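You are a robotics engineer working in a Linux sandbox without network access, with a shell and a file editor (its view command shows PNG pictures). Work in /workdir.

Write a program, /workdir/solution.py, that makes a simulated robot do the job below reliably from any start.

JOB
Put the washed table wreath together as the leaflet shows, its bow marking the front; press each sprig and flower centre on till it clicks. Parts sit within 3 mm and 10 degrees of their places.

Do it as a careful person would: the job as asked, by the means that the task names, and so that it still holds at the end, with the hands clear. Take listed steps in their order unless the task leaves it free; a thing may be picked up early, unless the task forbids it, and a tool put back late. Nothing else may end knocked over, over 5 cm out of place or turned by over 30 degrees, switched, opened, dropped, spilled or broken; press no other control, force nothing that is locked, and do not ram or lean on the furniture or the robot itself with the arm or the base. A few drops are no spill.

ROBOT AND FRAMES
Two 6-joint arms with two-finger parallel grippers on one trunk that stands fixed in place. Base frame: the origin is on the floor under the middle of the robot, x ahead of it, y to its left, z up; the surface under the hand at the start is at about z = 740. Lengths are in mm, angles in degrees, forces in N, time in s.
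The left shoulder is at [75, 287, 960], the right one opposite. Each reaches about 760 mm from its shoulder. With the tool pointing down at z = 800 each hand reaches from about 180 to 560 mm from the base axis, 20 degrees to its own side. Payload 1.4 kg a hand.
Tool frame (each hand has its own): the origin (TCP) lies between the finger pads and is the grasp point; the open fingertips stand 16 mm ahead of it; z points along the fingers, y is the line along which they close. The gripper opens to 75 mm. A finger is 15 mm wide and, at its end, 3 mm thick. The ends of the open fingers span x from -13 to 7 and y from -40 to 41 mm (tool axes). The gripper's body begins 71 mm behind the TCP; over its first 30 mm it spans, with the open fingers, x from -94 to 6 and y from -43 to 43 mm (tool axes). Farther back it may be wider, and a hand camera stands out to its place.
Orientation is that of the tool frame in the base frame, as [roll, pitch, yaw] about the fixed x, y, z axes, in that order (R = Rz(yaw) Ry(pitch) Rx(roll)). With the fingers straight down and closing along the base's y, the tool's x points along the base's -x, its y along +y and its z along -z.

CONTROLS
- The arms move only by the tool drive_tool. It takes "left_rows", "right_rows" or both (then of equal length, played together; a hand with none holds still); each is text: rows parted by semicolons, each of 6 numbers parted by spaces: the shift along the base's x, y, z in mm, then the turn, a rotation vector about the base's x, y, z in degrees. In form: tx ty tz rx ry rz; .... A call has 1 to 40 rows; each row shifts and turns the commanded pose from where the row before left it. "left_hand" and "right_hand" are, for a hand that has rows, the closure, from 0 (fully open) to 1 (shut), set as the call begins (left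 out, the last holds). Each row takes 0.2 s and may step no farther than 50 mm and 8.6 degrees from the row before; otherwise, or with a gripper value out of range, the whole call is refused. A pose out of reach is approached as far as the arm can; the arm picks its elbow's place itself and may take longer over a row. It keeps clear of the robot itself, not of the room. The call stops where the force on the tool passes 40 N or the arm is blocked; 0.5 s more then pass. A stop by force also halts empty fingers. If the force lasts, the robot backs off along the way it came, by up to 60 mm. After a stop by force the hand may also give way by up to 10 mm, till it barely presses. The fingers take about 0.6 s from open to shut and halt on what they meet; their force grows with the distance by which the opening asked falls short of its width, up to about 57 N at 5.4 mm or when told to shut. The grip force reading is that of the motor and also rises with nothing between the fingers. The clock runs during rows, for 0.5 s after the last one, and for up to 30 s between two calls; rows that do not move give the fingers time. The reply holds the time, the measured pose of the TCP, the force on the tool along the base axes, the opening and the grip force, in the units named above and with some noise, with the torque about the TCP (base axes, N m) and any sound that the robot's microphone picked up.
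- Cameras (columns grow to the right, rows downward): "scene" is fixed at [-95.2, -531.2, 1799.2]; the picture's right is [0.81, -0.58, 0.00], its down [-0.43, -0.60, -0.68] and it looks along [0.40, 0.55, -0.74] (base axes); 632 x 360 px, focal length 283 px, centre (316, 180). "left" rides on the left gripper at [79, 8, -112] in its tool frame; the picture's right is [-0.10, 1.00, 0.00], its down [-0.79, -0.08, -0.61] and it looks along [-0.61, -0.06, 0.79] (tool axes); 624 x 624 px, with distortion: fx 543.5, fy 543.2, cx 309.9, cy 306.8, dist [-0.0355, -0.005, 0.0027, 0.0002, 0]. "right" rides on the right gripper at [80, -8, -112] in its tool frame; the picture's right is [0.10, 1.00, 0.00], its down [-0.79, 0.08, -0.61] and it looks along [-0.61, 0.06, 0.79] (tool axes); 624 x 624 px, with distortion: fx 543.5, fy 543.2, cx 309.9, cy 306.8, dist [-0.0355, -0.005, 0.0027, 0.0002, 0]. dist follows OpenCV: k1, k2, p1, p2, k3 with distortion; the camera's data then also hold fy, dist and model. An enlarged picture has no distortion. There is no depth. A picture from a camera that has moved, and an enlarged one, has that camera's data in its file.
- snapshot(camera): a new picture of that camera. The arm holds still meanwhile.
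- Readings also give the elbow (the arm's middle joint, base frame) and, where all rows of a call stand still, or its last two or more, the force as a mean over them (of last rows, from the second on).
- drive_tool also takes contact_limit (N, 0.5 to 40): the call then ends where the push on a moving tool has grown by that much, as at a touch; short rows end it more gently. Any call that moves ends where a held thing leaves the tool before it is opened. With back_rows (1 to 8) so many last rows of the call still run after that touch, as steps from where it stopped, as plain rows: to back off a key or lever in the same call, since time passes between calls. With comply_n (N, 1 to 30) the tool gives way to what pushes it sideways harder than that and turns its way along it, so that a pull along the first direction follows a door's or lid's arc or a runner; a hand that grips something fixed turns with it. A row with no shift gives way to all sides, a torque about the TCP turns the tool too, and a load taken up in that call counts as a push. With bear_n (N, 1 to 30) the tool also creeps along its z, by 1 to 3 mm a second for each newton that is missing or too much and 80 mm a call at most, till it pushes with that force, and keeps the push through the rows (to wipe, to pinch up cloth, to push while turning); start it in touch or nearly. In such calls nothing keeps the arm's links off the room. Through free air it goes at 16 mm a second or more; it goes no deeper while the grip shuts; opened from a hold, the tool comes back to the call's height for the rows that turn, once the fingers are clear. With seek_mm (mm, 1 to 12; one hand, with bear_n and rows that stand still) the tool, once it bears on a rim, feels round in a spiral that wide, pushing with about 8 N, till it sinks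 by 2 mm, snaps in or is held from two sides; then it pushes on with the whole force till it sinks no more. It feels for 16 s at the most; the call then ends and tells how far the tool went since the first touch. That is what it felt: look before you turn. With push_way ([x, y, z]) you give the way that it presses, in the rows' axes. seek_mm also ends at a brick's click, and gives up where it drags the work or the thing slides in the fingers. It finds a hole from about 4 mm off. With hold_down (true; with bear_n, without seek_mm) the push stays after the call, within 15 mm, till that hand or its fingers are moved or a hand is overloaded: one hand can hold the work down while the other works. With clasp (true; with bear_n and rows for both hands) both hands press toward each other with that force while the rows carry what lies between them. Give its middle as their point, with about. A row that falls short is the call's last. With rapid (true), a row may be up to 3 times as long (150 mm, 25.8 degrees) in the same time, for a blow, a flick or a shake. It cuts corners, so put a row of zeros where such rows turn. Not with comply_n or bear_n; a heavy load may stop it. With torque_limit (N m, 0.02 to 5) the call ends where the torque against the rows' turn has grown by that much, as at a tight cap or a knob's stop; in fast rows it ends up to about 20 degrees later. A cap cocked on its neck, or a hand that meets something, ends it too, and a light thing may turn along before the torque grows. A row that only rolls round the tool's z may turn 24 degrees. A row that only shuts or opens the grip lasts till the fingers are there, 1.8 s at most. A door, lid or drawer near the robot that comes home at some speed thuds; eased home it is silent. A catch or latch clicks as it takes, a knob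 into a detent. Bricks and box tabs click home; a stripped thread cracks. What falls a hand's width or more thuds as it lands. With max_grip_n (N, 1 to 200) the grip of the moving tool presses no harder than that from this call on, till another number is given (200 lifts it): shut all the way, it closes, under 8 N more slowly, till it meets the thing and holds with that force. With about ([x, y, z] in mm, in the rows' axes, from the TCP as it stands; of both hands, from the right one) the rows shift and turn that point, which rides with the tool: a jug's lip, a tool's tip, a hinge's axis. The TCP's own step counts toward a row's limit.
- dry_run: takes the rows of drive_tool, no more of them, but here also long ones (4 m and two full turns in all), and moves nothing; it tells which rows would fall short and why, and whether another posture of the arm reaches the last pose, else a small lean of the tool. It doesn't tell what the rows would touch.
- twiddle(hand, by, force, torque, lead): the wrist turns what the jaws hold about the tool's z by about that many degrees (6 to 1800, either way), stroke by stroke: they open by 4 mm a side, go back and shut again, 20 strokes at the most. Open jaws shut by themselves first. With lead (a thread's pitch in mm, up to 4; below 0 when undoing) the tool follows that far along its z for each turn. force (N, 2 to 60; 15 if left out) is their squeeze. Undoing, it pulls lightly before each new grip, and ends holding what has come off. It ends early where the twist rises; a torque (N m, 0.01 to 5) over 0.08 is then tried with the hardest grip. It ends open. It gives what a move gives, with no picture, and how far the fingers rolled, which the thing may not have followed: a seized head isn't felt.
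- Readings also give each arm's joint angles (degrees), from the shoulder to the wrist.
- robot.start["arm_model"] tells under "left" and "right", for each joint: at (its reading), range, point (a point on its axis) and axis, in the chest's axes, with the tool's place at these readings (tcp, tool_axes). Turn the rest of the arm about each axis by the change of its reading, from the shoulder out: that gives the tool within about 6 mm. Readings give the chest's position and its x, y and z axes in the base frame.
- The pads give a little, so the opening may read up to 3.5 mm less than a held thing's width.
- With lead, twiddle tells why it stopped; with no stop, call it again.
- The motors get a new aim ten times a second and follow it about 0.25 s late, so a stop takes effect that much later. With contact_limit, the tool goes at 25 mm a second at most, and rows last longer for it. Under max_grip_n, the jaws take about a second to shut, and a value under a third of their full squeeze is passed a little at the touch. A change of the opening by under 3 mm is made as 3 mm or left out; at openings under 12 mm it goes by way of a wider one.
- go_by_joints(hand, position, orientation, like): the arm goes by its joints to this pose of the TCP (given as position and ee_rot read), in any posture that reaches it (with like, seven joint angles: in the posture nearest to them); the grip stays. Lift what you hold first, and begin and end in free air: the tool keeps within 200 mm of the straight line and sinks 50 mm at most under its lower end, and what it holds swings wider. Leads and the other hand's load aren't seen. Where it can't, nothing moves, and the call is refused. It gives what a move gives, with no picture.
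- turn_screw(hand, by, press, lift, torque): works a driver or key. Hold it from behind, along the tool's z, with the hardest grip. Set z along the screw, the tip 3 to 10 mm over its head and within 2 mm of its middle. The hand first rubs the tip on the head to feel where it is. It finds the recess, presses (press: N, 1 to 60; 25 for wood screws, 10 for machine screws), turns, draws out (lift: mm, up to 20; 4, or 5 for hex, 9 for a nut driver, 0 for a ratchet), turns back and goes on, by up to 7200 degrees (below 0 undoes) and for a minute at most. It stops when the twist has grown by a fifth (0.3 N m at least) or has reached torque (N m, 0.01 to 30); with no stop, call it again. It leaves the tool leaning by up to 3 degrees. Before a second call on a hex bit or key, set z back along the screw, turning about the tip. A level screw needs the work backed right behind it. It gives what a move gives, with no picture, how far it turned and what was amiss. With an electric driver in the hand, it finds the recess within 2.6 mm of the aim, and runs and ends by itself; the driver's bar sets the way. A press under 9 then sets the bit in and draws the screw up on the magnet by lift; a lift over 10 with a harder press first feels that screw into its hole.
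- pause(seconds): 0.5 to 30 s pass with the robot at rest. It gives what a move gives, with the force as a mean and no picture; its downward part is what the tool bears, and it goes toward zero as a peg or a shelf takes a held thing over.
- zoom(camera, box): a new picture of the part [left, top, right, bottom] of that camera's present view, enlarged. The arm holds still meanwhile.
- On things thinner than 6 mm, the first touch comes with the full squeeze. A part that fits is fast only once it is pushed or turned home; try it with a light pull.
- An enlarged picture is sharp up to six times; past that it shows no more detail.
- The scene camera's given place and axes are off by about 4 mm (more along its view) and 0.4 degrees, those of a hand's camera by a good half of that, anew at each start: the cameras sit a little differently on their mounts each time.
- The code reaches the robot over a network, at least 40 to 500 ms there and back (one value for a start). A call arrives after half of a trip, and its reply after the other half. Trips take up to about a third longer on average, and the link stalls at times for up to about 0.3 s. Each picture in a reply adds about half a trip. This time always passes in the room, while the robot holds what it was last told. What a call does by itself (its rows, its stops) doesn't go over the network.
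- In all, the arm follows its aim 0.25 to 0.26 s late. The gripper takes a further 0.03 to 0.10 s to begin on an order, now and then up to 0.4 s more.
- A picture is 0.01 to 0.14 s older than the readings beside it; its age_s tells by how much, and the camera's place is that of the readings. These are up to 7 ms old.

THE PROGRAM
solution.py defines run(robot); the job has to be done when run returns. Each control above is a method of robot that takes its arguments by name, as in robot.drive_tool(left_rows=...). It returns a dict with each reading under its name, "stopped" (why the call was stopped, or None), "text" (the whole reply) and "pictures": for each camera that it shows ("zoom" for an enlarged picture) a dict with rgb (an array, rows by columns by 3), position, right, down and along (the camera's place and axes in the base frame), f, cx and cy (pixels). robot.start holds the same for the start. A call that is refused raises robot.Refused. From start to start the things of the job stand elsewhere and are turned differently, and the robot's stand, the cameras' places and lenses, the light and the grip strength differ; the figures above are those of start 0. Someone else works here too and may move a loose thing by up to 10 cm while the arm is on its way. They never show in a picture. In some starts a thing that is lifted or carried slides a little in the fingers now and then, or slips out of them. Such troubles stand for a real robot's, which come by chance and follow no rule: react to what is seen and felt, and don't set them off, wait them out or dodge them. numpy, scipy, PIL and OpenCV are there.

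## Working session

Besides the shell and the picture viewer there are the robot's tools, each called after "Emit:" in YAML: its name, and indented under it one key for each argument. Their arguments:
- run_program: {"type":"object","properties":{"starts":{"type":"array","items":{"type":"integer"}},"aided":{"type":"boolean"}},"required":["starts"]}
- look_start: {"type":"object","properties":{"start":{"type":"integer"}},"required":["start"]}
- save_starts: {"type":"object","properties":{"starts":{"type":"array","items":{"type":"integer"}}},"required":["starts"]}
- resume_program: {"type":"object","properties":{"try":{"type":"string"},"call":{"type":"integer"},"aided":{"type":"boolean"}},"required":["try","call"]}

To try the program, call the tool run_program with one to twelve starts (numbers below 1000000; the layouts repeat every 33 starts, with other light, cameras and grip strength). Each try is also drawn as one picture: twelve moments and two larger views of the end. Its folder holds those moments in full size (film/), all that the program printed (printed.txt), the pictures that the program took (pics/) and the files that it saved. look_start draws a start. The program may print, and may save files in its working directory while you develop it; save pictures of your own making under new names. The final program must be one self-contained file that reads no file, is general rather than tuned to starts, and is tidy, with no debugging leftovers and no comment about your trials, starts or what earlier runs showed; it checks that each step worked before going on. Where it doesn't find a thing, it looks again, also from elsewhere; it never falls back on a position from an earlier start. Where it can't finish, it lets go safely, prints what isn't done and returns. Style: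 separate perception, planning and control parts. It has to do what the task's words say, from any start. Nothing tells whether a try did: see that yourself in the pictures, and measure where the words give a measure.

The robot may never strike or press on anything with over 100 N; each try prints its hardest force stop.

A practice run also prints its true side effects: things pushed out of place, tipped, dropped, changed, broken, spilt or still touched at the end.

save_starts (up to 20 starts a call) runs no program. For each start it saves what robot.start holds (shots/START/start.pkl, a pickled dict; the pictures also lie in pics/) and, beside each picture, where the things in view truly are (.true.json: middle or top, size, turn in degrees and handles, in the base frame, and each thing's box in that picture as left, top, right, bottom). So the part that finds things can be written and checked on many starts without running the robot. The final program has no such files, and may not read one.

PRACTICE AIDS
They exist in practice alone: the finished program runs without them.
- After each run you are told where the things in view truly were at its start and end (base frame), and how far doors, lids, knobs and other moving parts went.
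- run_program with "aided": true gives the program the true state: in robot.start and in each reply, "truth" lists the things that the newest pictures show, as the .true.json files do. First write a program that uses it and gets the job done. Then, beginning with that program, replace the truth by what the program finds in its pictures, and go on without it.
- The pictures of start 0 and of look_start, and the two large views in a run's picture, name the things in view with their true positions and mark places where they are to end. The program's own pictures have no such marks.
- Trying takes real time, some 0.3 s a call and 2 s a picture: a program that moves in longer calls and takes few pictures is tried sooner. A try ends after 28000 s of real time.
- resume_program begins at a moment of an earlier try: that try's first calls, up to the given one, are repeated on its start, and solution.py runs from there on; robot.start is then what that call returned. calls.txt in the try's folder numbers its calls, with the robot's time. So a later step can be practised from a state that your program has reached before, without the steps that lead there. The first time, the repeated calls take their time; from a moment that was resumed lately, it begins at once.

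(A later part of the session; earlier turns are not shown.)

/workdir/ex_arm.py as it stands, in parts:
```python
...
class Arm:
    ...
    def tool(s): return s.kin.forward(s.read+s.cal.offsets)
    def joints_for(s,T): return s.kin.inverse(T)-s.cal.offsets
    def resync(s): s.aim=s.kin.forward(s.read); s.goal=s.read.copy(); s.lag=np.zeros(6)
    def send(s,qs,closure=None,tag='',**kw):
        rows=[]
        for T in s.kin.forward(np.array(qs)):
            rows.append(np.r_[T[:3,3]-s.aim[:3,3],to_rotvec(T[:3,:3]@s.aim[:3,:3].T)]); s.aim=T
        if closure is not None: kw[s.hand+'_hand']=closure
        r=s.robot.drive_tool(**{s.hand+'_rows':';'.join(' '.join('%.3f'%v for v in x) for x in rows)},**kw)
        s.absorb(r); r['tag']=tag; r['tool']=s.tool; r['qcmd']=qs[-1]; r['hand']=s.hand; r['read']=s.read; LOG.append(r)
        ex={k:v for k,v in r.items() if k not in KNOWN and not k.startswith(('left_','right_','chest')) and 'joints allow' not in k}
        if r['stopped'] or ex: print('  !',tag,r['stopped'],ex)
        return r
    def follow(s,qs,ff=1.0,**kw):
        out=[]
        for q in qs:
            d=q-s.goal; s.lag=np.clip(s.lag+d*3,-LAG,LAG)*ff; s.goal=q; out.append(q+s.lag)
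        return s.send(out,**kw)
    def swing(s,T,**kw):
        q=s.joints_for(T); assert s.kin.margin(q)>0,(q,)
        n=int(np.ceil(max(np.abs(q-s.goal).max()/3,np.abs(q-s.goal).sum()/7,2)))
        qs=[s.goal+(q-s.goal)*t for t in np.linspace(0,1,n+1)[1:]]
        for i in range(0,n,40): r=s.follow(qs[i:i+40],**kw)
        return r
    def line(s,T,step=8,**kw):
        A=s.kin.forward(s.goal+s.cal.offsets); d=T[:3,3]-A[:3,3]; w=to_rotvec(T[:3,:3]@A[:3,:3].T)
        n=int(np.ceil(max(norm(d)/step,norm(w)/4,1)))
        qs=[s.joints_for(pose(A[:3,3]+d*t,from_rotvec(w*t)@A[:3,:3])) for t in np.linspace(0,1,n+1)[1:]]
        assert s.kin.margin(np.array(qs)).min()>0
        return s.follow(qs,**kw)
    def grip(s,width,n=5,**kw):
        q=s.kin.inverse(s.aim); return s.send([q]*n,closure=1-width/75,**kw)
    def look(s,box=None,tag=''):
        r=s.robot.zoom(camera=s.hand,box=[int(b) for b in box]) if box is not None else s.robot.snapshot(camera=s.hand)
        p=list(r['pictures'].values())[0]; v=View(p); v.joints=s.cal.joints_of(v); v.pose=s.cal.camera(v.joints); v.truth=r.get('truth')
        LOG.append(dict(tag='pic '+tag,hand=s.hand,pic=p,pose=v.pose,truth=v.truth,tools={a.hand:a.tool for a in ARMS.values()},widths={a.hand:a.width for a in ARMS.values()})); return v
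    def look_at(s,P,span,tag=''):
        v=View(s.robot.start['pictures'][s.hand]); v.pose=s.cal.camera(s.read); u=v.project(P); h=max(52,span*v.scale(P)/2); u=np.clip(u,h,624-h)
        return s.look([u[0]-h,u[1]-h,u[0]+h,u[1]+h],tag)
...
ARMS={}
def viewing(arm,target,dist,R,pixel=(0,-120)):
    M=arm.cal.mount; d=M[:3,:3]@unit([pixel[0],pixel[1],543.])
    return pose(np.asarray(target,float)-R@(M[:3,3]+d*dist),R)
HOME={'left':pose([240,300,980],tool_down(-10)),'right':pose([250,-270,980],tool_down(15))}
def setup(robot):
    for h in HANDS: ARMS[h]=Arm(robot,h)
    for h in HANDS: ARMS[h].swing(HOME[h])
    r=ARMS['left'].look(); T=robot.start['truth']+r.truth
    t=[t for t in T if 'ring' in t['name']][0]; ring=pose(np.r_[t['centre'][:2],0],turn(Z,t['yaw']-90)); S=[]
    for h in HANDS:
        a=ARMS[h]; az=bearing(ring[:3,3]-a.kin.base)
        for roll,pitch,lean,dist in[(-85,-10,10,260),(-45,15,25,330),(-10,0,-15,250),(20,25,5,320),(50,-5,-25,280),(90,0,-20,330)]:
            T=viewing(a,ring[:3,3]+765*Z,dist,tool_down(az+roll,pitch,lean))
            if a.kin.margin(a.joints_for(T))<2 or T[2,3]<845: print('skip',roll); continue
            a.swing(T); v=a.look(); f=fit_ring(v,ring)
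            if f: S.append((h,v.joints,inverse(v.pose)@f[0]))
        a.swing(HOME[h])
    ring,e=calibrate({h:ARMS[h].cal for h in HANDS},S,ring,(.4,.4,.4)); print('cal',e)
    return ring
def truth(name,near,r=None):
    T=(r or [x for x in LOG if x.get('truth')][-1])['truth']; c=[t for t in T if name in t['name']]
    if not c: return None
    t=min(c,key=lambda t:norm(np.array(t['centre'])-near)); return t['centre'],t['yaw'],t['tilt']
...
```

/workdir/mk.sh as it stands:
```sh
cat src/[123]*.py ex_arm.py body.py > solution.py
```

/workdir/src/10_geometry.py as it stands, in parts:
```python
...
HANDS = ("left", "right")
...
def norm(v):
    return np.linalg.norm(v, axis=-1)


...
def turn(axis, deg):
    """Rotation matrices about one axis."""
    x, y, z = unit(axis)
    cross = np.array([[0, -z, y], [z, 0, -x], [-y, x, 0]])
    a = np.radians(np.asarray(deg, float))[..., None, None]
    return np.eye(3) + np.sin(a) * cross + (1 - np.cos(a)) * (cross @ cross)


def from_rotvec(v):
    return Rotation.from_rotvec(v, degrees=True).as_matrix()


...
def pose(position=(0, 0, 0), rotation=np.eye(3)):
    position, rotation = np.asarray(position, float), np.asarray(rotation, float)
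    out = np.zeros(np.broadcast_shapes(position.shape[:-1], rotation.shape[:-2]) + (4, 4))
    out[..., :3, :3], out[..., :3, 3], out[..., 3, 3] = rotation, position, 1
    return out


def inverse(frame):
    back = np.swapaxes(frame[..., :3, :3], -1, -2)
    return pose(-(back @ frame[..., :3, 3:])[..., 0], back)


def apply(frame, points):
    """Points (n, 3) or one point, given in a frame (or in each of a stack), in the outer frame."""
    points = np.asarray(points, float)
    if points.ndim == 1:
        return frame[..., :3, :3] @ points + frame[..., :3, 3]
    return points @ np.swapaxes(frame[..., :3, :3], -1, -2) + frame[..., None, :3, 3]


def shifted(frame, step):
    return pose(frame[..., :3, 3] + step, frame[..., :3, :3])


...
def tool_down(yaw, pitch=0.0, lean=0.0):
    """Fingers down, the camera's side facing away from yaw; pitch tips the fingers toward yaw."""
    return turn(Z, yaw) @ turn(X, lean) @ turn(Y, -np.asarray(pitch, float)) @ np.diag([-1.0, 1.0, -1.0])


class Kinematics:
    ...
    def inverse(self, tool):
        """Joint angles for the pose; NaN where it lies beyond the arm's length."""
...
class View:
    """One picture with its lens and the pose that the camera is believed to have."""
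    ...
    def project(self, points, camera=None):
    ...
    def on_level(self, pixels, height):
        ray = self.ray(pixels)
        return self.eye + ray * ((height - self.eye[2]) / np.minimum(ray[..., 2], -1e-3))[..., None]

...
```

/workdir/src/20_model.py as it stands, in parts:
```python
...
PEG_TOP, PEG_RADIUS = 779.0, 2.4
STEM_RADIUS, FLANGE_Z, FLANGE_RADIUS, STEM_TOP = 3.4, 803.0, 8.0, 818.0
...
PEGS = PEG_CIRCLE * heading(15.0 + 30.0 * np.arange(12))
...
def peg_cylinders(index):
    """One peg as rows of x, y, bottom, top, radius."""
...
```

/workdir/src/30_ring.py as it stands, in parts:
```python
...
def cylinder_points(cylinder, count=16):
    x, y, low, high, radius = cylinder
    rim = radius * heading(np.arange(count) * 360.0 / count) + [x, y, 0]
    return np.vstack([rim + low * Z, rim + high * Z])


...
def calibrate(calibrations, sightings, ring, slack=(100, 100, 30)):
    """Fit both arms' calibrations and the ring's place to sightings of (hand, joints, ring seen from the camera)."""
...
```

View /tmp/m1.png

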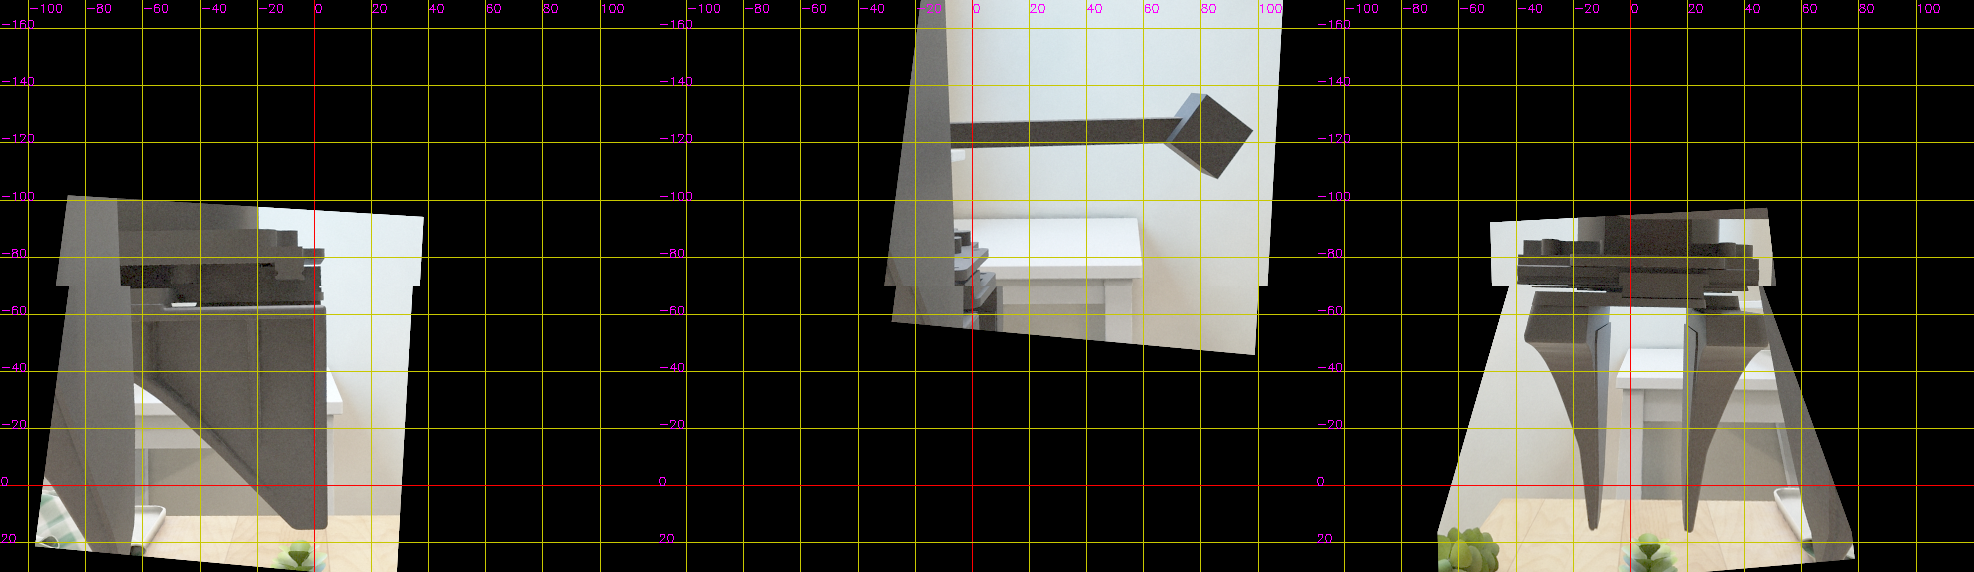

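```bash
cd /workdir && python3 - <<'EOF'
s=open('ex_arm.py').read()
s=s.replace("""        if r['stopped'] or ex: print('  !',tag,r['stopped'],ex)
""","""        ex.pop('stops so far',None)
        if r['stopped'] or ex: print('  !',tag,r['stopped'],ex)
        if r['stopped'] or any('out of reach' in k for k in ex): s.resync()
""").replace("calibrate({h:ARMS[h].cal for h in HANDS},S,ring,(.4,.4,.4))","calibrate({h:ARMS[h].cal for h in HANDS},S,ring)")
open('ex_arm.py','w').write(s)
EOF
cat > body.py <<'EOF'
def sink(a,T,depth,tag,step=3,fmax=30):
    a.line(T); out=[]
    for d in np.arange(step,depth+.1,step):
        r=a.line(shifted(T,-d*Z),step=3); out.append((T[2,3]-d,a.tool[2,3],a.force[2]))
        if 'click' in r['text']: out.append((0,0,0))
        if a.force[2]>fmax or r['stopped']: break
    print(tag,' '.join('%.0f:%.1f(%.0f)'%o for o in out))
def blob(a,P,test,span=70):
    v=a.look_at(P,span); r,g,b=cv2.split(cv2.GaussianBlur(v.rgb.astype(np.float32),(0,0),1.5)); m=test(r,g,b).astype(np.uint8)
    n,lab,st,c=cv2.connectedComponentsWithStats(m); i=1+st[1:,4].argmax(); h=cv2.convexHull(cv2.findNonZero((lab==i).astype(np.uint8))); M=cv2.moments(h)
    return v.on_level([M['m10']/M['m00'],M['m01']/M['m00']],P[2])
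def exact(a,T,n=3):
    B=T
    for i in range(n):
        a.line(shifted(B,12*Z)); a.line(B,step=4); e=a.tool[:3,3]-T[:3,3]
        if norm(e[:2])<.5: break
        B=shifted(B,-e*[1,1,0])
    return B
def scan(a,T,depth,ds,tag):
    for d in ds:
        B=exact(a,shifted(T,[d[0],d[1],2])); p=a.tool[:3,3]-T[:3,3]; a.line(shifted(B,-(depth+2)*Z),step=3); print(tag,d,p,a.tool[:3,3]-T[:3,3],a.force)
def body(robot):
    ring=setup(robot); L,R=ARMS['left'],ARMS['right']; print(ring[:3,3]); pegs=apply(ring,PEGS)
    S=np.array([409,380,774.]); G=pose(S+[0,0,16],tool_down(10))
    L.swing(shifted(G,110*Z)); L.grip(55)
    L.line(G); L.grip(0,8); L.line(shifted(G,90*Z)); v=L.look(tag='lifted'); print(truth('leaf',S+90*Z))
    P=pegs[11]+PEG_TOP*Z
    T=pose(P+46.5*Z,tool_down(-40))
    L.swing(shifted(T,70*Z)); L.line(shifted(T,20*Z)); L.line(shifted(T,4*Z),step=4); L.look(); c=truth('leaf',P+30*Z); print(c,L.tool[:3,3]-T[:3,3])
    Pt=np.array([416,20,779.])+turn(Z,-229)@PEGS[11]
    T=pose(L.tool[:3,3]+Pt+30.5*Z-c[0],T[:3,:3]); B=exact(L,shifted(T,3*Z))
    sink(L,B,54,'press'); print(truth('leaf',P+30*Z,L.reply))
    L.line(shifted(B,-15*Z),step=4); print('relax',L.tool[:3,3]-T[:3,3],L.force)
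    for d in (-11,-7,-3): L.line(shifted(B,d*Z),step=4); print('pull',d,L.tool[:3,3]-T[:3,3],L.force,truth('leaf',P+30*Z,L.reply),truth('ring',P,L.reply))
    L.line(shifted(B,-15*Z),step=4); L.grip(42); L.line(shifted(B,80*Z)); L.swing(HOME['left'])
    # flower
    F=np.array([478,-247,760.]); R.swing(viewing(R,F,230,tool_down(10,0))); F=blob(R,F,lambda r,g,b:(b>1.1*g)&(r>1.1*g)&(r>60),90); print('flower',F)
    G=pose([F[0],F[1],766],tool_down(10)); R.swing(shifted(G,60*Z)); R.grip(66); exact(R,G); R.look_at(F,90,'flower pre'); R.grip(0,8); print('w',R.width)
    R.line(shifted(G,100*Z)); R.look_at(R.tool[:3,3]-8*Z,70,'flower held'); print(truth('flower',F+100*Z))
    P=pegs[4]+STEM_TOP*Z; print(pegs[4]); T=pose(P+12*Z,tool_down(30)); R.swing(shifted(T,50*Z)); exact(R,shifted(T,3*Z)); R.look_at(P,70,'flower hover')
    scan(R,T,8,[(x,0) for x in (-4,-3,-2,-1,0,1,2,3,4)]+[(0,y) for y in (-4,-3,-2,-1,1,2,3,4)],'fl')
    R.line(shifted(T,40*Z))
EOF
sh mk.sh
```

```text
(no output)
```

Emit:
run_program:
  starts: [0]
  aided: true

```text
start 0: the program ran to its end; ended at 346 s after 202 calls; force stops 0; side effects: wr flower4 is still touched; picture: runs/010_start0/film.png
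truly, at the start (base frame, mm): wreath ring middle [416.0, 20.0, 779.0], turned -139.0 degrees; plastic flower middle [555.0, -240.0, 758.0], turned -85.0 degrees; plastic flower middle [563.0, -330.0, 758.0], turned -85.0 degrees; plastic flower middle [485.0, -336.0, 758.0], turned -85.0 degrees; plastic flower middle [478.0, -247.0, 758.0], turned -85.0 degrees; battery candle middle [362.0, -246.0, 797.0], turned -85.0 degrees; berry sprig middle [653.0, 287.0, 755.0], turned -1.0 degrees; leaf sprig middle [553.0, 293.0, 774.0], turned -16.0 degrees; berry sprig middle [435.0, 260.0, 759.0], turned 80.0 degrees; leaf sprig middle [484.0, 350.0, 759.0], turned -44.0 degrees; berry sprig middle [421.0, 310.0, 759.0], turned -13.0 degrees; leaf sprig middle [262.0, 481.0, 755.0], turned 147.0 degrees; berry sprig middle [340.0, 360.0, 760.0], turned 94.0 degrees; leaf sprig middle [409.0, 377.0, 774.0], turned -43.0 degrees; white drying tray middle [452.0, -294.0, 750.0], turned -85.0 degrees; white drying tray middle [445.0, 335.0, 748.0], turned -90.0 degrees
truly, at the end (base frame, mm): wreath ring middle [415.0, 21.0, 779.0], turned -139.0 degrees; plastic flower middle [555.0, -240.0, 758.0], turned -85.0 degrees; plastic flower middle [563.0, -330.0, 758.0], turned -85.0 degrees; plastic flower middle [485.0, -337.0, 758.0], turned -85.0 degrees; plastic flower middle [411.0, -61.0, 861.0], turned -65.0 degrees; battery candle middle [362.0, -246.0, 797.0], turned -85.0 degrees; berry sprig middle [653.0, 287.0, 755.0], turned -1.0 degrees; leaf sprig middle [553.0, 292.0, 774.0], turned -16.0 degrees; berry sprig middle [435.0, 259.0, 759.0], turned 80.0 degrees; leaf sprig middle [484.0, 348.0, 759.0], turned -44.0 degrees; berry sprig middle [421.0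, 308.0, 759.0], turned -13.0 degrees; leaf sprig middle [262.0, 481.0, 755.0], turned 147.0 degrees; berry sprig middle [340.0, 358.0, 760.0], turned 94.0 degrees; leaf sprig middle [376.0, 100.0, 797.0], turned -92.0 degrees; white drying tray middle [452.0, -295.0, 750.0], turned -85.0 degrees; white drying tray middle [445.0, 334.0, 748.0], turned -90.0 degrees
skip -10
cal [1.7 1.6 1.2 0.9 1.2 0.8 0.8 0.7 0.9 1.2 1.5]
[414.9  29.    0. ]
([409.0, 373.0, 864.0], -42.0, 2)
([371.0, 106.0, 814.0], -92.0, 1) [-1.6  0.6  4. ]
  !  None {'heard': 'snap'}
press 825:825.3(2) 822:822.5(2) 819:819.1(3) 816:815.9(0) 813:813.4(2) 810:813.1(3) 807:812.9(5) 804:812.6(7) 801:812.4(8) 798:812.2(9) 795:812.1(11) 792:811.9(12) 789:811.7(13) 786:811.3(15) 783:811.1(16) 780:810.8(16) 777:810.2(17) 774:809.9(18)
([377.0, 99.0, 797.0], -92.0, 0)
relax [ -0.6   0.4 -12.1] [-4.8  4.2 -3.1]
pull -11 [ -0.6   0.4 -11.2] [-4.3  4.7 -5.9] ([377.0, 99.0, 797.0], -93.0, 0) ([416.0, 20.0, 779.0], -139.0, 0)
pull -7 [ -0.7   0.6 -10.2] [-4.5  3.9 -5.2] ([377.0, 99.0, 798.0], -93.0, 0) ([416.0, 20.0, 780.0], -139.0, 0)
pull -3 [-1.6  1.5 -8.3] [-4.   3.4 -7.9] ([376.0, 100.0, 800.0], -93.0, 1) ([415.0, 21.0, 781.0], -139.0, 1)
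flower [ 480.6 -239.3  760. ]
w 46.7
([478.0, -246.0, 858.0], -85.0, 2)
[411.1 -58.9   0. ]
fl (-4, 0) [-4.2  1.1  3.5] [-3.9 -1.8 -2.7] [3.3 1.8 1.9]
fl (-3, 0) [-3.1 -0.3  1.1] [-3.5 -0.7 -2. ] [-1.1  0.1  3.4]
fl (-2, 0) [-2.5 -0.2  2.3] [-2.1 -0.3 -1.3] [6.  4.9 5.6]
fl (-1, 0) [-0.9  0.2  2.5] [-0.4  0.2 -1.5] [3.9 2.8 5.9]
fl (0, 0) [-0.   0.1  2.1] [-0.5 -0.2 -1.1] [1.7 1.5 5.1]
fl (1, 0) [1.8 1.  1.1] [ 1.7  0.6 -1.3] [5.5 4.2 5.6]
fl (2, 0) [ 0.7 -0.2 -0.2] [ 1.7 -0.7 -1.3] [-1.7 -1.6  4.7]
fl (3, 0) [ 2.8 -0.1  1.8] [ 2.9  0.2 -1.4] [2.6 2.6 5.3]
fl (4, 0) [3.1 0.1 2. ] [ 4.4 -0.1 -1.2] [3.2 3.4 4.6]
fl (0, -4) [ 0.6 -1.5  2.7] [ 1.3 -3.6 -0.9] [3.8 3.7 5.7]
fl (0, -3) [ 0.1 -1.   3.8] [ 0.9 -3.2 -1.2] [6.1 4.4 6.1]
fl (0, -2) [-0.4 -0.7  1.8] [ 1.3 -1.8 -1.3] [4.6 3.  6.3]
fl (0, -1) [-2.  -1.3  1.2] [-0.4 -2.2 -1.4] [-5.9 -2.8  3.7]
fl (0, 1) [-1.4  1.5 -0.1] [ 0.3  0.5 -1.3] [-1.2 -0.1  4.8]
fl (0, 2) [-0.3  3.3  2.7] [ 0.9  2.  -1.4] [3.4 2.7 5.5]
fl (0, 3) [-0.4  5.1  1.9] [ 0.4  2.8 -1.2] [5.  3.3 5.3]
fl (0, 4) [-1.3  4.5 -0.6] [ 0.4  3.6 -1.3] [-1.1  0.3  5.1]
```

```bash
cd /workdir && cat > /tmp/g.py <<'EOF'
import pickle,glob
for f in sorted(glob.glob('src/[123]*.py')): exec(open(f).read())
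np.set_printoptions(precision=2,suppress=True)
st,LOG,cal=pickle.load(open('runs/010_start0/log.pkl','rb')); print(cal)
ring=pose([414.9,29,0],turn(Z,-229)); outs=[]
pics=[e for e in LOG if e['tag'].startswith('pic')]
for e in pics[-6:]:
    v=View(e['pic']); v.pose=e['pose']; im=v.rgb[...,::-1].copy(); T=e['tools'][e['hand']]
    for i in range(12):
        for c in peg_cylinders(i):
            for p in v.project(apply(ring,cylinder_points(c))): cv2.circle(im,tuple(np.round(p).astype(int).tolist()),1,(0,0,255),-1)
    w=e['widths'][e['hand']]
    for p in v.project(apply(T,np.array([(x,s*w/2,16) for x in(-6,6) for s in (-1,1)]+[(0,0,0),(0,0,8)]))): cv2.circle(im,tuple(np.round(p).astype(int).tolist()),3,(255,255,0),-1)
    cv2.putText(im,e['tag'],(5,20),0,.6,(0,255,255)); outs.append(cv2.resize(im,(620,620))); print(e['tag'],T[:3,3],im.shape)
cv2.imwrite('/tmp/m1.png',np.vstack([np.hstack(outs[:3]),np.hstack(outs[3:])]))
EOF
python3 /tmp/g.py
```

```text
{'left': (array([-1.41, -0.45,  1.1 ,  0.73,  0.11, -0.22]), array([-1.79, -0.56, -0.19, -0.09, -0.05,  0.04])), 'right': (array([ 1.63, -0.15, -0.02, -1.57,  0.7 , -1.88]), array([-1.55,  0.22,  1.41, -0.02, -0.21, -0.1 ]))}
pic lifted [407.05 383.07 879.53] (624, 624, 3)
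pic  [372.57 107.68 829.51] (624, 624, 3)
pic  [ 458.23 -250.48  858.13] (624, 624, 3)
pic flower pre [ 480.68 -238.17  765.78] (624, 624, 3)
pic flower held [ 480.37 -237.19  864.65] (624, 624, 3)
pic flower hover [411.36 -57.11 833.45] (624, 624, 3)
```

View /tmp/m1.png

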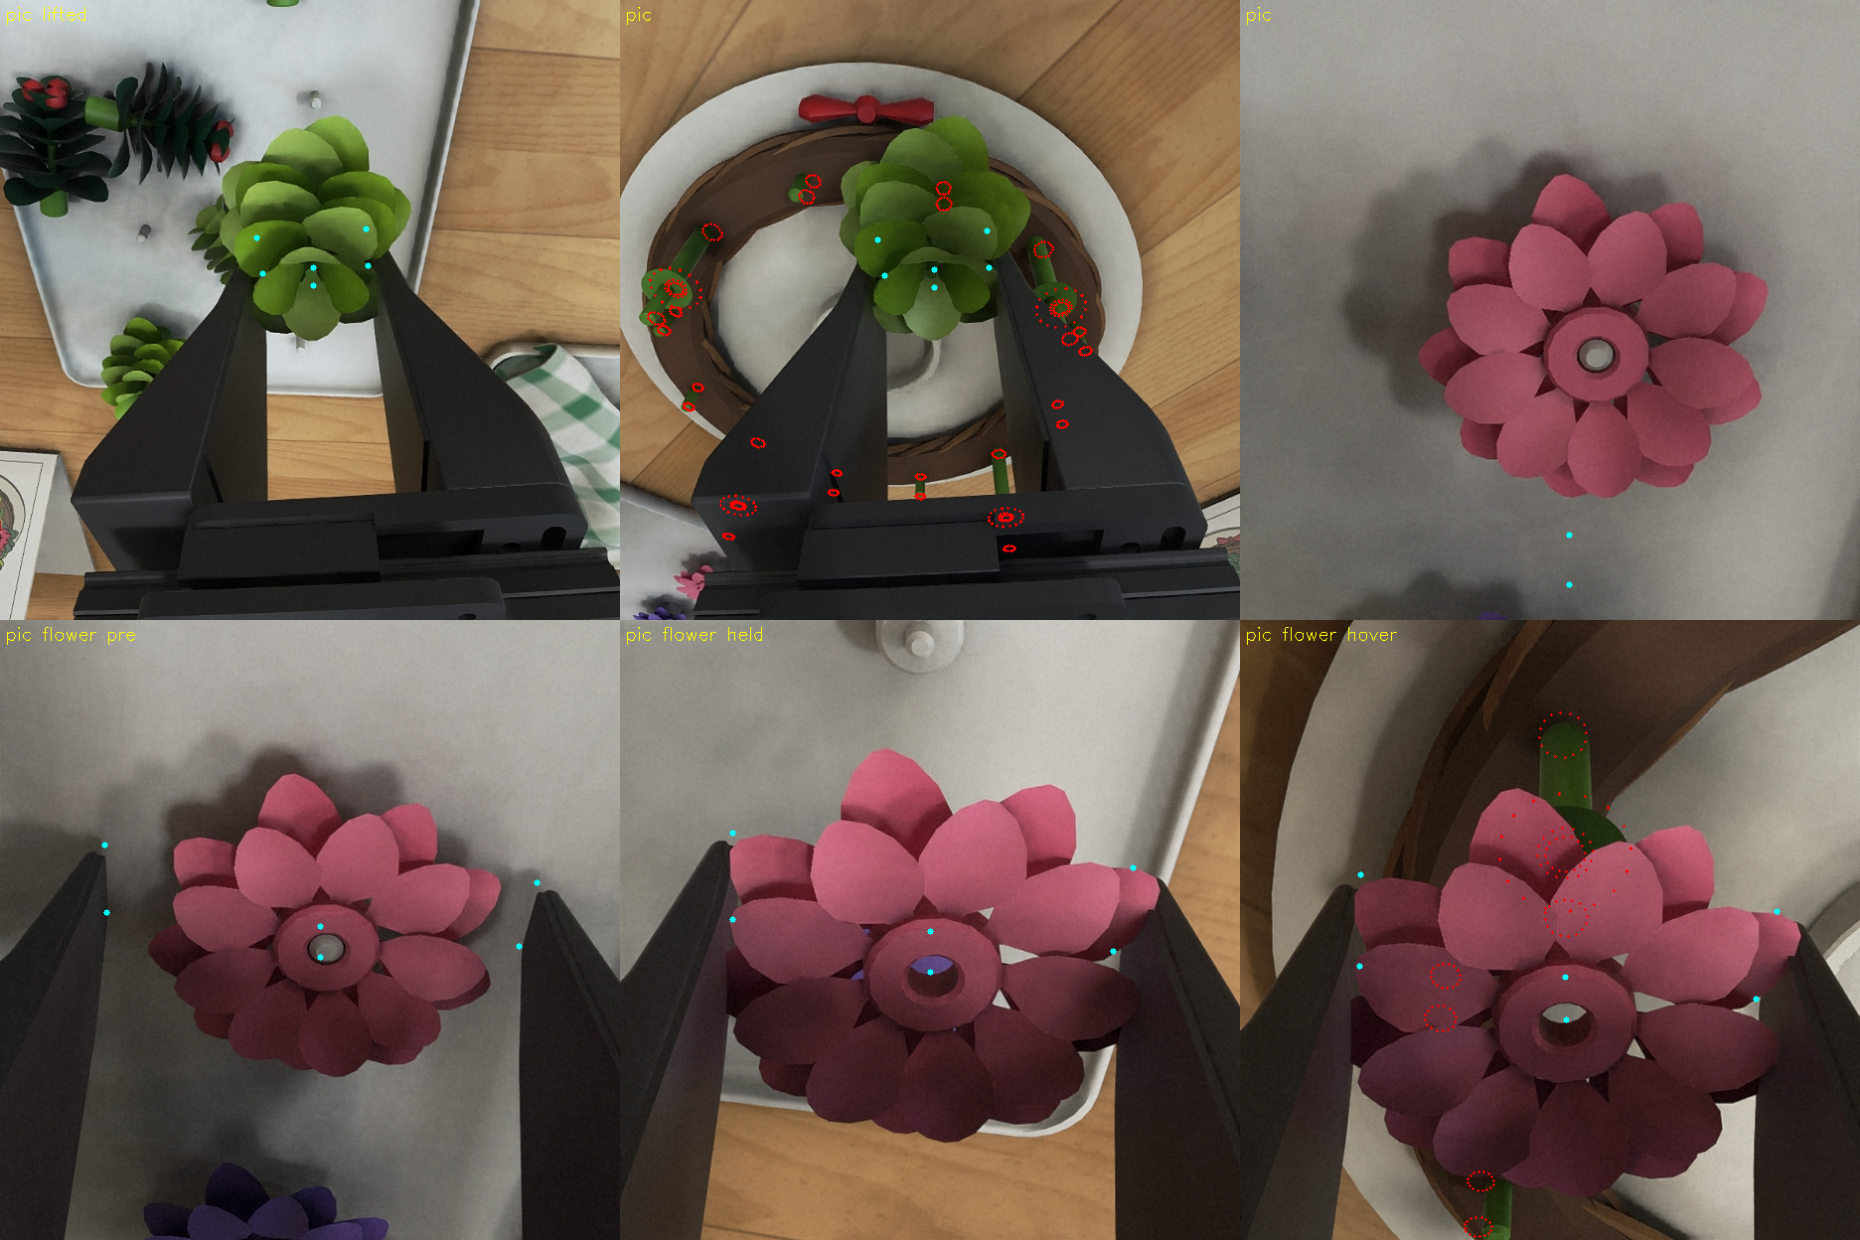

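```bash
cd /workdir && cat runs/008_start0/printed.txt | cut -c1-420 | tail -32
```

```text
(-3.5, 0) [-4.2  2.1  2.6] [-3.9  2.2 -0.6] [ 1.6 -0.1  4.8] [-5.3  2.1 -0.5] 1
(-2, 0) [-2.2  1.6  2.7] [-2.2  1.9 -0.6] [ 1.  -0.7  4.6] [-3.3  1.1 -0.5] 1
(-1, 0) [-1.9  2.   2.3] [-1.   1.3 -0.5] [ 0.7 -1.4  5.2] [-2.3  0.1 -0.5] 1
(0, 0) [0.3 1.5 2.7] [ 1.2  0.6 -4.5] [0.3 0.1 2.2] [-0.3  0.1 -4.5] 1
(1, 0) [0.4 1.6 2.8] [ 1.4  0.8 -6.3] [ 1.4 -2.3  1.9] [-0.3  0.1 -6.5] 1
(2, 0) [1.5 1.1 2.5] [ 1.8  0.9 -5.4] [-1.2 -0.2  2.2] [ 0.7  0.1 -5.5] 1
(3.5, 0) [3.7 0.3 2.5] [ 2.1  0.7 -5.7] [-0.8 -0.4  2.6] [ 0.7  0.1 -5.5] 1
(5, 0) [4.5 0.5 1.7] [ 4.4  0.3 -0.2] [ 0.  -0.7  5.2] [ 2.7 -0.9  0.5] 1
(0, -4) [-1.  -3.8  2.2] [-0.5 -4.1 -0.4] [-0.6  0.9  4.9] [-1.3 -3.9 -0.5] 1
(0, -3) [ 0.1 -2.9  3. ] [ 0.2 -2.9 -0.5] [-0.2  0.1  5.1] [-1.3 -2.9 -0.5] 1
(0, -2) [-0.1 -1.9  2.8] [ 0.3 -1.7 -0.5] [0.5 0.1 4.5] [-1.3 -2.9 -0.5] 0
(0, -1) [ 0.6 -1.1  2.9] [ 1.1 -1.  -1.1] [ 1.3 -0.9  2.9] [-0.3 -1.9 -0.5] 1
(0, 1) [0.3 0.4 3.2] [ 1.1  0.  -6.2] [ 2.  -1.5  0.7] [-0.3 -0.9 -6.5] 1
(0, 2) [0.7 1.3 2.6] [ 1.5  1.2 -6.1] [ 0.7 -1.6  2. ] [ 0.7  0.1 -6.5] 1
(0, 3) [1.  1.7 2.7] [ 2.   0.9 -2. ] [ 4.7 -3.2  4.7] [ 0.7  0.1 -1.5] 1
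(0, 4) [0.8 3.1 2.5] [ 1.1  3.1 -0.5] [-0.1 -1.   4.5] [-0.3  2.1 -0.5] 0
  ! touch stopped in row 7 (left hand): the force on the tool changed by as much as was asked; the commanded pose now lies on the row's line, as far along as the tool got {'stopped in row 7 (left hand)': "the force on the tool changed by as much as was asked; the commanded pose now lies on the row's line, as far along as the tool got"}
touch [ 4.5 -0.5  0.5] [-0.9  0.2  0. ]
still [ 3.6 -0.1  0.6] [-1.1  0.3  0.1]
up20 [ 2.6 -0.1 18.4] [-0.5 -0.3 -2. ]
down [3.3 0.6 1.4] [-1.   1.2  1.4]
bear [ 2.8  0.2 -2.4] [ 1.6 -1.5  7.6]
still [ 2.8  0.2 -2.4] [ 0.4 -1.3  7.6]
up20 [1.7 1.8 0.3] [-5.5  3.1 -1.4]
gbj [ 0.1  1.7 22.8]
down [2.9 0.2 1.3] [-0.2  0.4  1.5]
  ! seek None {'the left tool went since the first touch': [-1.2, -0.9, -0.3]}
seek 18.700000000000017 [ -0.   -2.9 -13.3] [ 3.9 -2.  11.5] ([376.0, 99.0, 797.0], -91.0, 2)
still [ -0.1  -2.9 -13.3] [ 3.6 -1.3 11.8]
open [  1.6  -2.6 -10.9] [0.1 0.3 1. ]
up50 [-5.7 -0.5 12.5] [-0.4  1.1 -3.3]
([377.0, 99.0, 798.0], -91.0, 0) ([416.0, 20.0, 779.0], -139.0, 0)
```

```bash
cd /workdir && cat > body.py <<'EOF'
import itertools
NEED=np.array([.9,1.0,1.0,1.0,1.0,1.0])
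def run_up(a,T,pivot,rise=8):
    w=np.array(list(itertools.product([-3,-2,-1,0,1,2,3.],repeat=3)))
    S=pose(pivot+rise*Z,from_rotvec(w))@pose(-pivot)@T
    d=a.joints_for(S)-a.joints_for(T)
    sc=np.minimum(np.abs(d)/NEED,1).min(-1)-.03*norm(w)
    i=np.nanargmax(sc); return d[i],w[i]
def land(a,T,back,trim,n=3):
    q=a.joints_for(T)+trim; q0=q+back
    a.follow([a.goal+(q0-a.goal)*.5,q0,q0]+[q0-back*t for t in np.linspace(0,1,n+1)[1:]])
    return a.joints_for(T)-a.read
def body(robot):
    for h in HANDS: ARMS[h]=Arm(robot,h)
    for h in HANDS: ARMS[h].swing(HOME[h])
    rng=np.random.default_rng(0)
    for h,P,yaw,pitch in [('right',[411,-59,900],30,0),('right',[500,100,900],50,30),('left',[330,100,900],-80,0),('left',[520,60,890],0,20)]:
        a=ARMS[h]; T=pose(P,tool_down(yaw,pitch)); pivot=T[:3,3]-40*Z; loc=apply(inverse(T),pivot)
        a.swing(shifted(T,20*Z)); back,w=run_up(a,T,pivot); print(h,P,'back',back,w)
        for n in (2,5):
            trim=np.zeros(6); out=[]
            for i in range(7):
                d=rng.uniform(-3,3,3); B=shifted(T,d); e=land(a,B,back,trim,n); trim=trim+e*(1 if i==0 else .5)
                out.append(apply(a.tool,loc)-apply(B,loc))
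            print('  n',n,' '.join(str(o) for o in out),'trim',np.round(trim*10))
        a.swing(HOME[h])
EOF
sh mk.sh
```

```text
(no output)
```

Emit:
run_program:
  starts: [0,1]

```text
start 0: the program crashed; ended at 49 s after 18 calls; force stops 0; side effects: none; picture: runs/011_start0/film.png
truly, at the start (base frame, mm): wreath ring middle [416.0, 20.0, 779.0], turned -139.0 degrees; plastic flower middle [555.0, -240.0, 758.0], turned -85.0 degrees; plastic flower middle [563.0, -330.0, 758.0], turned -85.0 degrees; plastic flower middle [485.0, -336.0, 758.0], turned -85.0 degrees; plastic flower middle [478.0, -247.0, 758.0], turned -85.0 degrees; battery candle middle [362.0, -246.0, 797.0], turned -85.0 degrees; berry sprig middle [653.0, 287.0, 755.0], turned -1.0 degrees; leaf sprig middle [553.0, 293.0, 774.0], turned -16.0 degrees; berry sprig middle [435.0, 260.0, 759.0], turned 80.0 degrees; leaf sprig middle [484.0, 350.0, 759.0], turned -44.0 degrees; berry sprig middle [421.0, 310.0, 759.0], turned -13.0 degrees; leaf sprig middle [262.0, 481.0, 755.0], turned 147.0 degrees; berry sprig middle [340.0, 360.0, 760.0], turned 94.0 degrees; leaf sprig middle [409.0, 377.0, 774.0], turned -43.0 degrees; white drying tray middle [452.0, -294.0, 750.0], turned -85.0 degrees; white drying tray middle [445.0, 335.0, 748.0], turned -90.0 degrees
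truly, at the end (base frame, mm): wreath ring middle [416.0, 20.0, 779.0], turned -139.0 degrees; plastic flower middle [555.0, -240.0, 758.0], turned -85.0 degrees; plastic flower middle [563.0, -330.0, 758.0], turned -85.0 degrees; plastic flower middle [485.0, -336.0, 758.0], turned -85.0 degrees; plastic flower middle [478.0, -247.0, 758.0], turned -85.0 degrees; battery candle middle [362.0, -246.0, 797.0], turned -85.0 degrees; berry sprig middle [653.0, 287.0, 755.0], turned -1.0 degrees; leaf sprig middle [553.0, 293.0, 774.0], turned -16.0 degrees; berry sprig middle [435.0, 260.0, 759.0], turned 80.0 degrees; leaf sprig middle [484.0, 350.0, 759.0], turned -44.0 degrees; berry sprig middle [421.0, 310.0, 759.0], turned -13.0 degrees; flower centre middle [349.0, -340.0, 752.0], turned -85.0 degrees; leaf sprig middle [262.0, 481.0, 755.0], turned 147.0 degrees; berry sprig middle [340.0, 360.0, 760.0], turned 94.0 degrees; flower centre middle [346.0, -434.0, 748.0], turned -46.0 degrees; leaf sprig middle [409.0, 377.0, 774.0], turned -43.0 degrees
right [411, -59, 900] back [ 0.9  2.1 -5.3  4.4  1.7 -1.1] [-2.  0.  2.]
  n 2 [-1.4 -0.7 -1.7] [ 0.3  0.5 -0.8] [-0.1 -1.1 -1.7] [-0.5  1.1  0.3] [0.7 1.1 0.7] [-0.2 -0.4  1.2] [-0.3 -1.  -1.1] trim [-0. -3. -2. -1.  0. -1.]
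  n 5 [-1.  -0.7 -1.5] [0.7 0.  0.2] [-0.3  0.1 -0. ] [ 0.3  0.2 -0.4] [-0.8 -0.5 -0.1] [0.1 0.1 0.4] [-0.   0.4  0.6] trim [ 0. -3.  3. -4.  0. -1.]
Traceback (most recent call last):
  File "solution.py", line 561, in run
    try: body(robot)
         ~~~~^^^^^^^
  File "solution.py", line 581, in body
    a.swing(shifted(T,20*Z)); back,w=run_up(a,T,pivot); print(h,P,'back',back,w)
    ~~~~~~~^^^^^^^^^^^^^^^^^
  File "solution.py", line 514, in swing
    q=s.joints_for(T); assert s.kin.margin(q)>0,(q,)
                              ^^^^^^^^^^^^^^^^^
AssertionError: (array([41.6,  nan,  nan,  nan, 85.8, -7.2]),)

start 1: the program crashed; ended at 46 s after 18 calls; force stops 0; side effects: none; picture: runs/011_start1/film.png
truly, at the start (base frame, mm): wreath ring middle [411.0, -46.0, 779.0], turned 101.0 degrees; plastic flower middle [553.0, -270.0, 758.0], turned -90.0 degrees; plastic flower middle [553.0, -360.0, 758.0], turned -90.0 degrees; plastic flower middle [475.0, -360.0, 758.0], turned -90.0 degrees; plastic flower middle [475.0, -270.0, 758.0], turned -90.0 degrees; battery candle middle [326.0, -273.0, 797.0], turned -143.0 degrees; berry sprig middle [553.0, 377.0, 774.0], turned -90.0 degrees; leaf sprig middle [680.0, 297.0, 756.0], turned 144.0 degrees; berry sprig middle [474.0, 331.0, 759.0], turned -33.0 degrees; leaf sprig middle [443.0, 257.0, 759.0], turned -4.0 degrees; berry sprig middle [526.0, 249.0, 759.0], turned 162.0 degrees; flower centre middle [402.0, -375.0, 752.0], turned 42.0 degrees; leaf sprig middle [337.0, 293.0, 774.0], turned -154.0 degrees; leaf sprig middle [397.0, 345.0, 759.0], turned -153.0 degrees; white drying tray middle [445.0, -315.0, 750.0], turned -90.0 degrees; white drying tray middle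 [445.0, 335.0, 748.0], turned -90.0 degrees
truly, at the end (base frame, mm): wreath ring middle [411.0, -46.0, 779.0], turned 101.0 degrees; plastic flower middle [553.0, -270.0, 758.0], turned -90.0 degrees; plastic flower middle [553.0, -360.0, 758.0], turned -90.0 degrees; plastic flower middle [475.0, -360.0, 758.0], turned -90.0 degrees; plastic flower middle [475.0, -270.0, 758.0], turned -90.0 degrees; battery candle middle [326.0, -273.0, 797.0], turned -143.0 degrees; berry sprig middle [553.0, 377.0, 774.0], turned -90.0 degrees; flower centre middle [613.0, -314.0, 748.0], turned 65.0 degrees; leaf sprig middle [680.0, 297.0, 756.0], turned 144.0 degrees; berry sprig middle [474.0, 331.0, 759.0], turned -33.0 degrees; leaf sprig middle [443.0, 257.0, 759.0], turned -4.0 degrees; berry sprig middle [526.0, 249.0, 759.0], turned 162.0 degrees; flower centre middle [402.0, -375.0, 752.0], turned 42.0 degrees; leaf sprig middle [337.0, 293.0, 774.0], turned -154.0 degrees; berry sprig middle [337.0, 346.0, 759.0], turned -168.0 degrees; flower centre middle [446.0, -464.0, 748.0], turned -2.0 degrees
right [411, -59, 900] back [ 0.9  2.1 -5.3  4.4  1.7 -1.1] [-2.  0.  2.]
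  n 2 [-2.  -0.8 -3.7] [1.3 0.3 3.1] [-0.   1.5  0. ] [-0.1  0.3  0.3] [-0.6 -0.1 -2.4] [0.2 0.7 0.7] [-0.3  0.   0.5] trim [-1. -5.  2. -2.  2.  1.]
  n 5 [-0.8  0.1 -1.6] [-0.9  0.2  0.3] [-0.2 -0.2 -0.3] [-0.9 -0.2 -0.9] [ 1.   0.7 -0.2] [-0.4 -0.4 -0.2] [-0.1  0.   0.9] trim [-1. -2. -2. -0. -0. -1.]
Traceback (most recent call last):
  File "solution.py", line 561, in run
    try: body(robot)
         ~~~~^^^^^^^
  File "solution.py", line 581, in body
    a.swing(shifted(T,20*Z)); back,w=run_up(a,T,pivot); print(h,P,'back',back,w)
    ~~~~~~~^^^^^^^^^^^^^^^^^
  File "solution.py", line 514, in swing
    q=s.joints_for(T); assert s.kin.margin(q)>0,(q,)
                              ^^^^^^^^^^^^^^^^^
AssertionError: (array([41.6,  nan,  nan,  nan, 85.8, -7.2]),)
```

```bash
cd /workdir && cat > body.py <<'EOF'
import itertools
def run_up(a,T,pivot,rise=8,need=1.0,amp=1.0):
    w=amp*np.array(list(itertools.product([-3,-2,-1,0,1,2,3.],repeat=3)))
    S=pose(pivot+rise*Z,from_rotvec(w))@pose(-pivot)@T
    d=a.joints_for(S)-a.joints_for(T)
    sc=np.minimum(np.abs(d)/need,1).min(-1)-.03*np.abs(d).max(-1)
    i=np.nanargmax(sc); return d[i],w[i]
def land(a,T,back,trim,ts):
    q=a.joints_for(T)+trim; q0=q+back
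    a.follow([a.goal+(q0-a.goal)*.5,q0,q0]+[q0-back*t for t in ts])
    return a.joints_for(T)-a.read
def body(robot):
    for h in HANDS: ARMS[h]=Arm(robot,h)
    for h in HANDS: ARMS[h].swing(HOME[h])
    rng=np.random.default_rng(0)
    for h,P,yaw,pitch in [('right',[411,-59,880],30,0),('right',[480,60,880],50,30),('left',[330,100,880],-80,0)]:
        a=ARMS[h]; T=pose(P,tool_down(yaw,pitch)); pivot=T[:3,3]-40*Z; loc=apply(inverse(T),pivot)
        a.swing(shifted(T,20*Z))
        for name,need,amp,ts in [('5',1,1,np.linspace(0,1,6)[1:]),('10',1,1,np.linspace(0,1,11)[1:]),('big8',1.6,1.5,np.linspace(0,1,9)[1:]),('5hold',1,1,np.r_[np.linspace(0,1,6)[1:],1,1,1]),('ease',1.6,1.5,1-np.linspace(1,0,9)[1:]**1.6)]:
            back,w=run_up(a,T,pivot,8,need,amp)
            trim=np.zeros(6); out=[]; es=[]
            for i in range(9):
                d=rng.uniform(-3,3,3); B=shifted(T,d); e=land(a,B,back,trim,ts); es.append(e)
                out.append(apply(a.tool,loc)-apply(B,loc))
            out=np.array(out)[1:]; print(h,name,back,'mean',out.mean(0),'sd',np.round(out.std(0)*10),'jm',np.round(np.mean(es[1:],0)*100),'jsd',np.round(np.std(es[1:],0)*100))
        a.swing(HOME[h])
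EOF
sh mk.sh
```

```text
(no output)
```

Emit:
run_program:
  starts: [1]
  aided: true

```text
start 1: the program ran to its end; ended at 416 s after 143 calls; force stops 0; side effects: none; picture: runs/012_start1/film.png
truly, at the start (base frame, mm): wreath ring middle [411.0, -46.0, 779.0], turned 101.0 degrees; plastic flower middle [553.0, -270.0, 758.0], turned -90.0 degrees; plastic flower middle [553.0, -360.0, 758.0], turned -90.0 degrees; plastic flower middle [475.0, -360.0, 758.0], turned -90.0 degrees; plastic flower middle [475.0, -270.0, 758.0], turned -90.0 degrees; battery candle middle [326.0, -273.0, 797.0], turned -143.0 degrees; berry sprig middle [553.0, 377.0, 774.0], turned -90.0 degrees; leaf sprig middle [680.0, 297.0, 756.0], turned 144.0 degrees; berry sprig middle [474.0, 331.0, 759.0], turned -33.0 degrees; leaf sprig middle [443.0, 257.0, 759.0], turned -4.0 degrees; berry sprig middle [526.0, 249.0, 759.0], turned 162.0 degrees; flower centre middle [402.0, -375.0, 752.0], turned 42.0 degrees; leaf sprig middle [337.0, 293.0, 774.0], turned -154.0 degrees; leaf sprig middle [397.0, 345.0, 759.0], turned -153.0 degrees; white drying tray middle [445.0, -315.0, 750.0], turned -90.0 degrees; white drying tray middle [445.0, 335.0, 748.0], turned -90.0 degrees
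truly, at the end (base frame, mm): wreath ring middle [411.0, -46.0, 779.0], turned 101.0 degrees; plastic flower middle [553.0, -270.0, 758.0], turned -90.0 degrees; plastic flower middle [553.0, -360.0, 758.0], turned -90.0 degrees; plastic flower middle [475.0, -360.0, 758.0], turned -90.0 degrees; plastic flower middle [475.0, -270.0, 758.0], turned -90.0 degrees; battery candle middle [326.0, -273.0, 797.0], turned -143.0 degrees; berry sprig middle [553.0, 377.0, 774.0], turned -90.0 degrees; flower centre middle [613.0, -314.0, 748.0], turned 65.0 degrees; leaf sprig middle [680.0, 297.0, 756.0], turned 144.0 degrees; berry sprig middle [474.0, 331.0, 759.0], turned -33.0 degrees; leaf sprig middle [443.0, 257.0, 759.0], turned -4.0 degrees; berry sprig middle [526.0, 249.0, 759.0], turned 162.0 degrees; flower centre middle [402.0, -375.0, 752.0], turned 42.0 degrees; leaf sprig middle [337.0, 293.0, 774.0], turned -154.0 degrees; berry sprig middle [337.0, 346.0, 759.0], turned -168.0 degrees; flower centre middle [446.0, -464.0, 748.0], turned -2.0 degrees
right 5 [-1.  -2.5  2.5 -1.6 -2.5 -2. ] mean [ 0.3 -0.8 -0.3] sd [3. 3. 3.] jm [ 19.   1. -10.   6.  19.  12.] jsd [ 7. 13. 23. 17. 14. 14.]
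right 10 [-1.  -2.5  2.5 -1.6 -2.5 -2. ] mean [ 1.1 -1.5 -0. ] sd [3. 4. 4.] jm [ 35. -18.  30. -23.  26.  24.] jsd [ 7. 12. 26. 18.  9. 12.]
right big8 [ 1.7 -2.6  2.6 -1.7  2.9 -2.8] mean [ 3.   0.2 -0.7] sd [6. 6. 6.] jm [ 28. -79. 126. -45.  25.  35.] jsd [ 5. 29. 42. 29. 10. 12.]
right 5hold [-1.  -2.5  2.5 -1.6 -2.5 -2. ] mean [ 3.9  0.3 -1.4] sd [3. 4. 3.] jm [  40. -107.  159.  -50.   37.   35.] jsd [ 8. 15. 28. 20. 12. 13.]
right ease [ 1.7 -2.6  2.6 -1.7  2.9 -2.8] mean [ 4.6  1.  -1.2] sd [7. 6. 4.] jm [  29. -121.  190.  -58.   23.   47.] jsd [10. 17. 30. 12. 17. 10.]
right 5 [-1.  -1.9  2.2 -1.6 -2.1  2.4] mean [ 4.   0.6 -1.8] sd [6. 2. 7.] jm [ 30. -95. 128. -25.  36.  40.] jsd [ 5. 16. 24. 11.  8. 11.]
right 10 [-1.  -1.9  2.2 -1.6 -2.1  2.4] mean [ 3.5  0.5 -1.7] sd [7. 5. 4.] jm [ 31. -88. 116. -22.  38.  17.] jsd [ 6. 17. 30. 16. 13. 10.]
right big8 [-1.7 -2.6  3.7 -3.  -3.9  2.1] mean [ 3.3  1.6 -2.6] sd [4. 4. 5.] jm [ 17. -83.  83.  22.  21.   2.] jsd [ 4. 17. 32. 27. 10. 11.]
right 5hold [-1.  -1.9  2.2 -1.6 -2.1  2.4] mean [ 3.3  1.7 -2.1] sd [3. 3. 7.] jm [ 16. -75.  77.  27.  19.  -7.] jsd [ 5. 21. 40. 31. 14.  8.]
right ease [-1.7 -2.6  3.7 -3.  -3.9  2.1] mean [ 3.   2.6 -3.3] sd [7. 5. 6.] jm [  7. -93.  84.  36.  15. -22.] jsd [ 5. 12. 20. 16. 18. 11.]
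left 5 [ 1.  -2.7  1.9 -1.4  2.   2. ] mean [-0.3 -0.1 -0.3] sd [5. 3. 6.] jm [ -2. -11.   8.  -8.   3.   1.] jsd [ 8.  5. 11.  9. 14. 14.]
left 10 [ 1.  -2.7  1.9 -1.4  2.   2. ] mean [-0.8 -1.1  0. ] sd [5. 2. 3.] jm [-22. -11.  16. -13.  -0. -15.] jsd [ 7. 14. 14.  8. 11. 21.]
left big8 [-2.3 -3.3  2.2 -1.9 -3.4  2.3] mean [-0.5 -2.  -0.3] sd [5. 3. 6.] jm [-33.   2.  -8.  28.  -8. -25.] jsd [ 8. 13. 14. 10. 15. 10.]
left 5hold [ 1.  -2.7  1.9 -1.4  2.   2. ] mean [-1.1 -2.3 -1.2] sd [4. 5. 3.] jm [-47.  -8. -17.  39. -15. -44.] jsd [ 9.  9. 11. 13.  7.  9.]
left ease [-2.3 -3.3  2.2 -1.9 -3.4  2.3] mean [-1.8 -2.  -1.2] sd [4. 6. 3.] jm [-43.  14. -47.  53.  -3. -43.] jsd [ 7. 13. 10. 10. 10.  7.]
```

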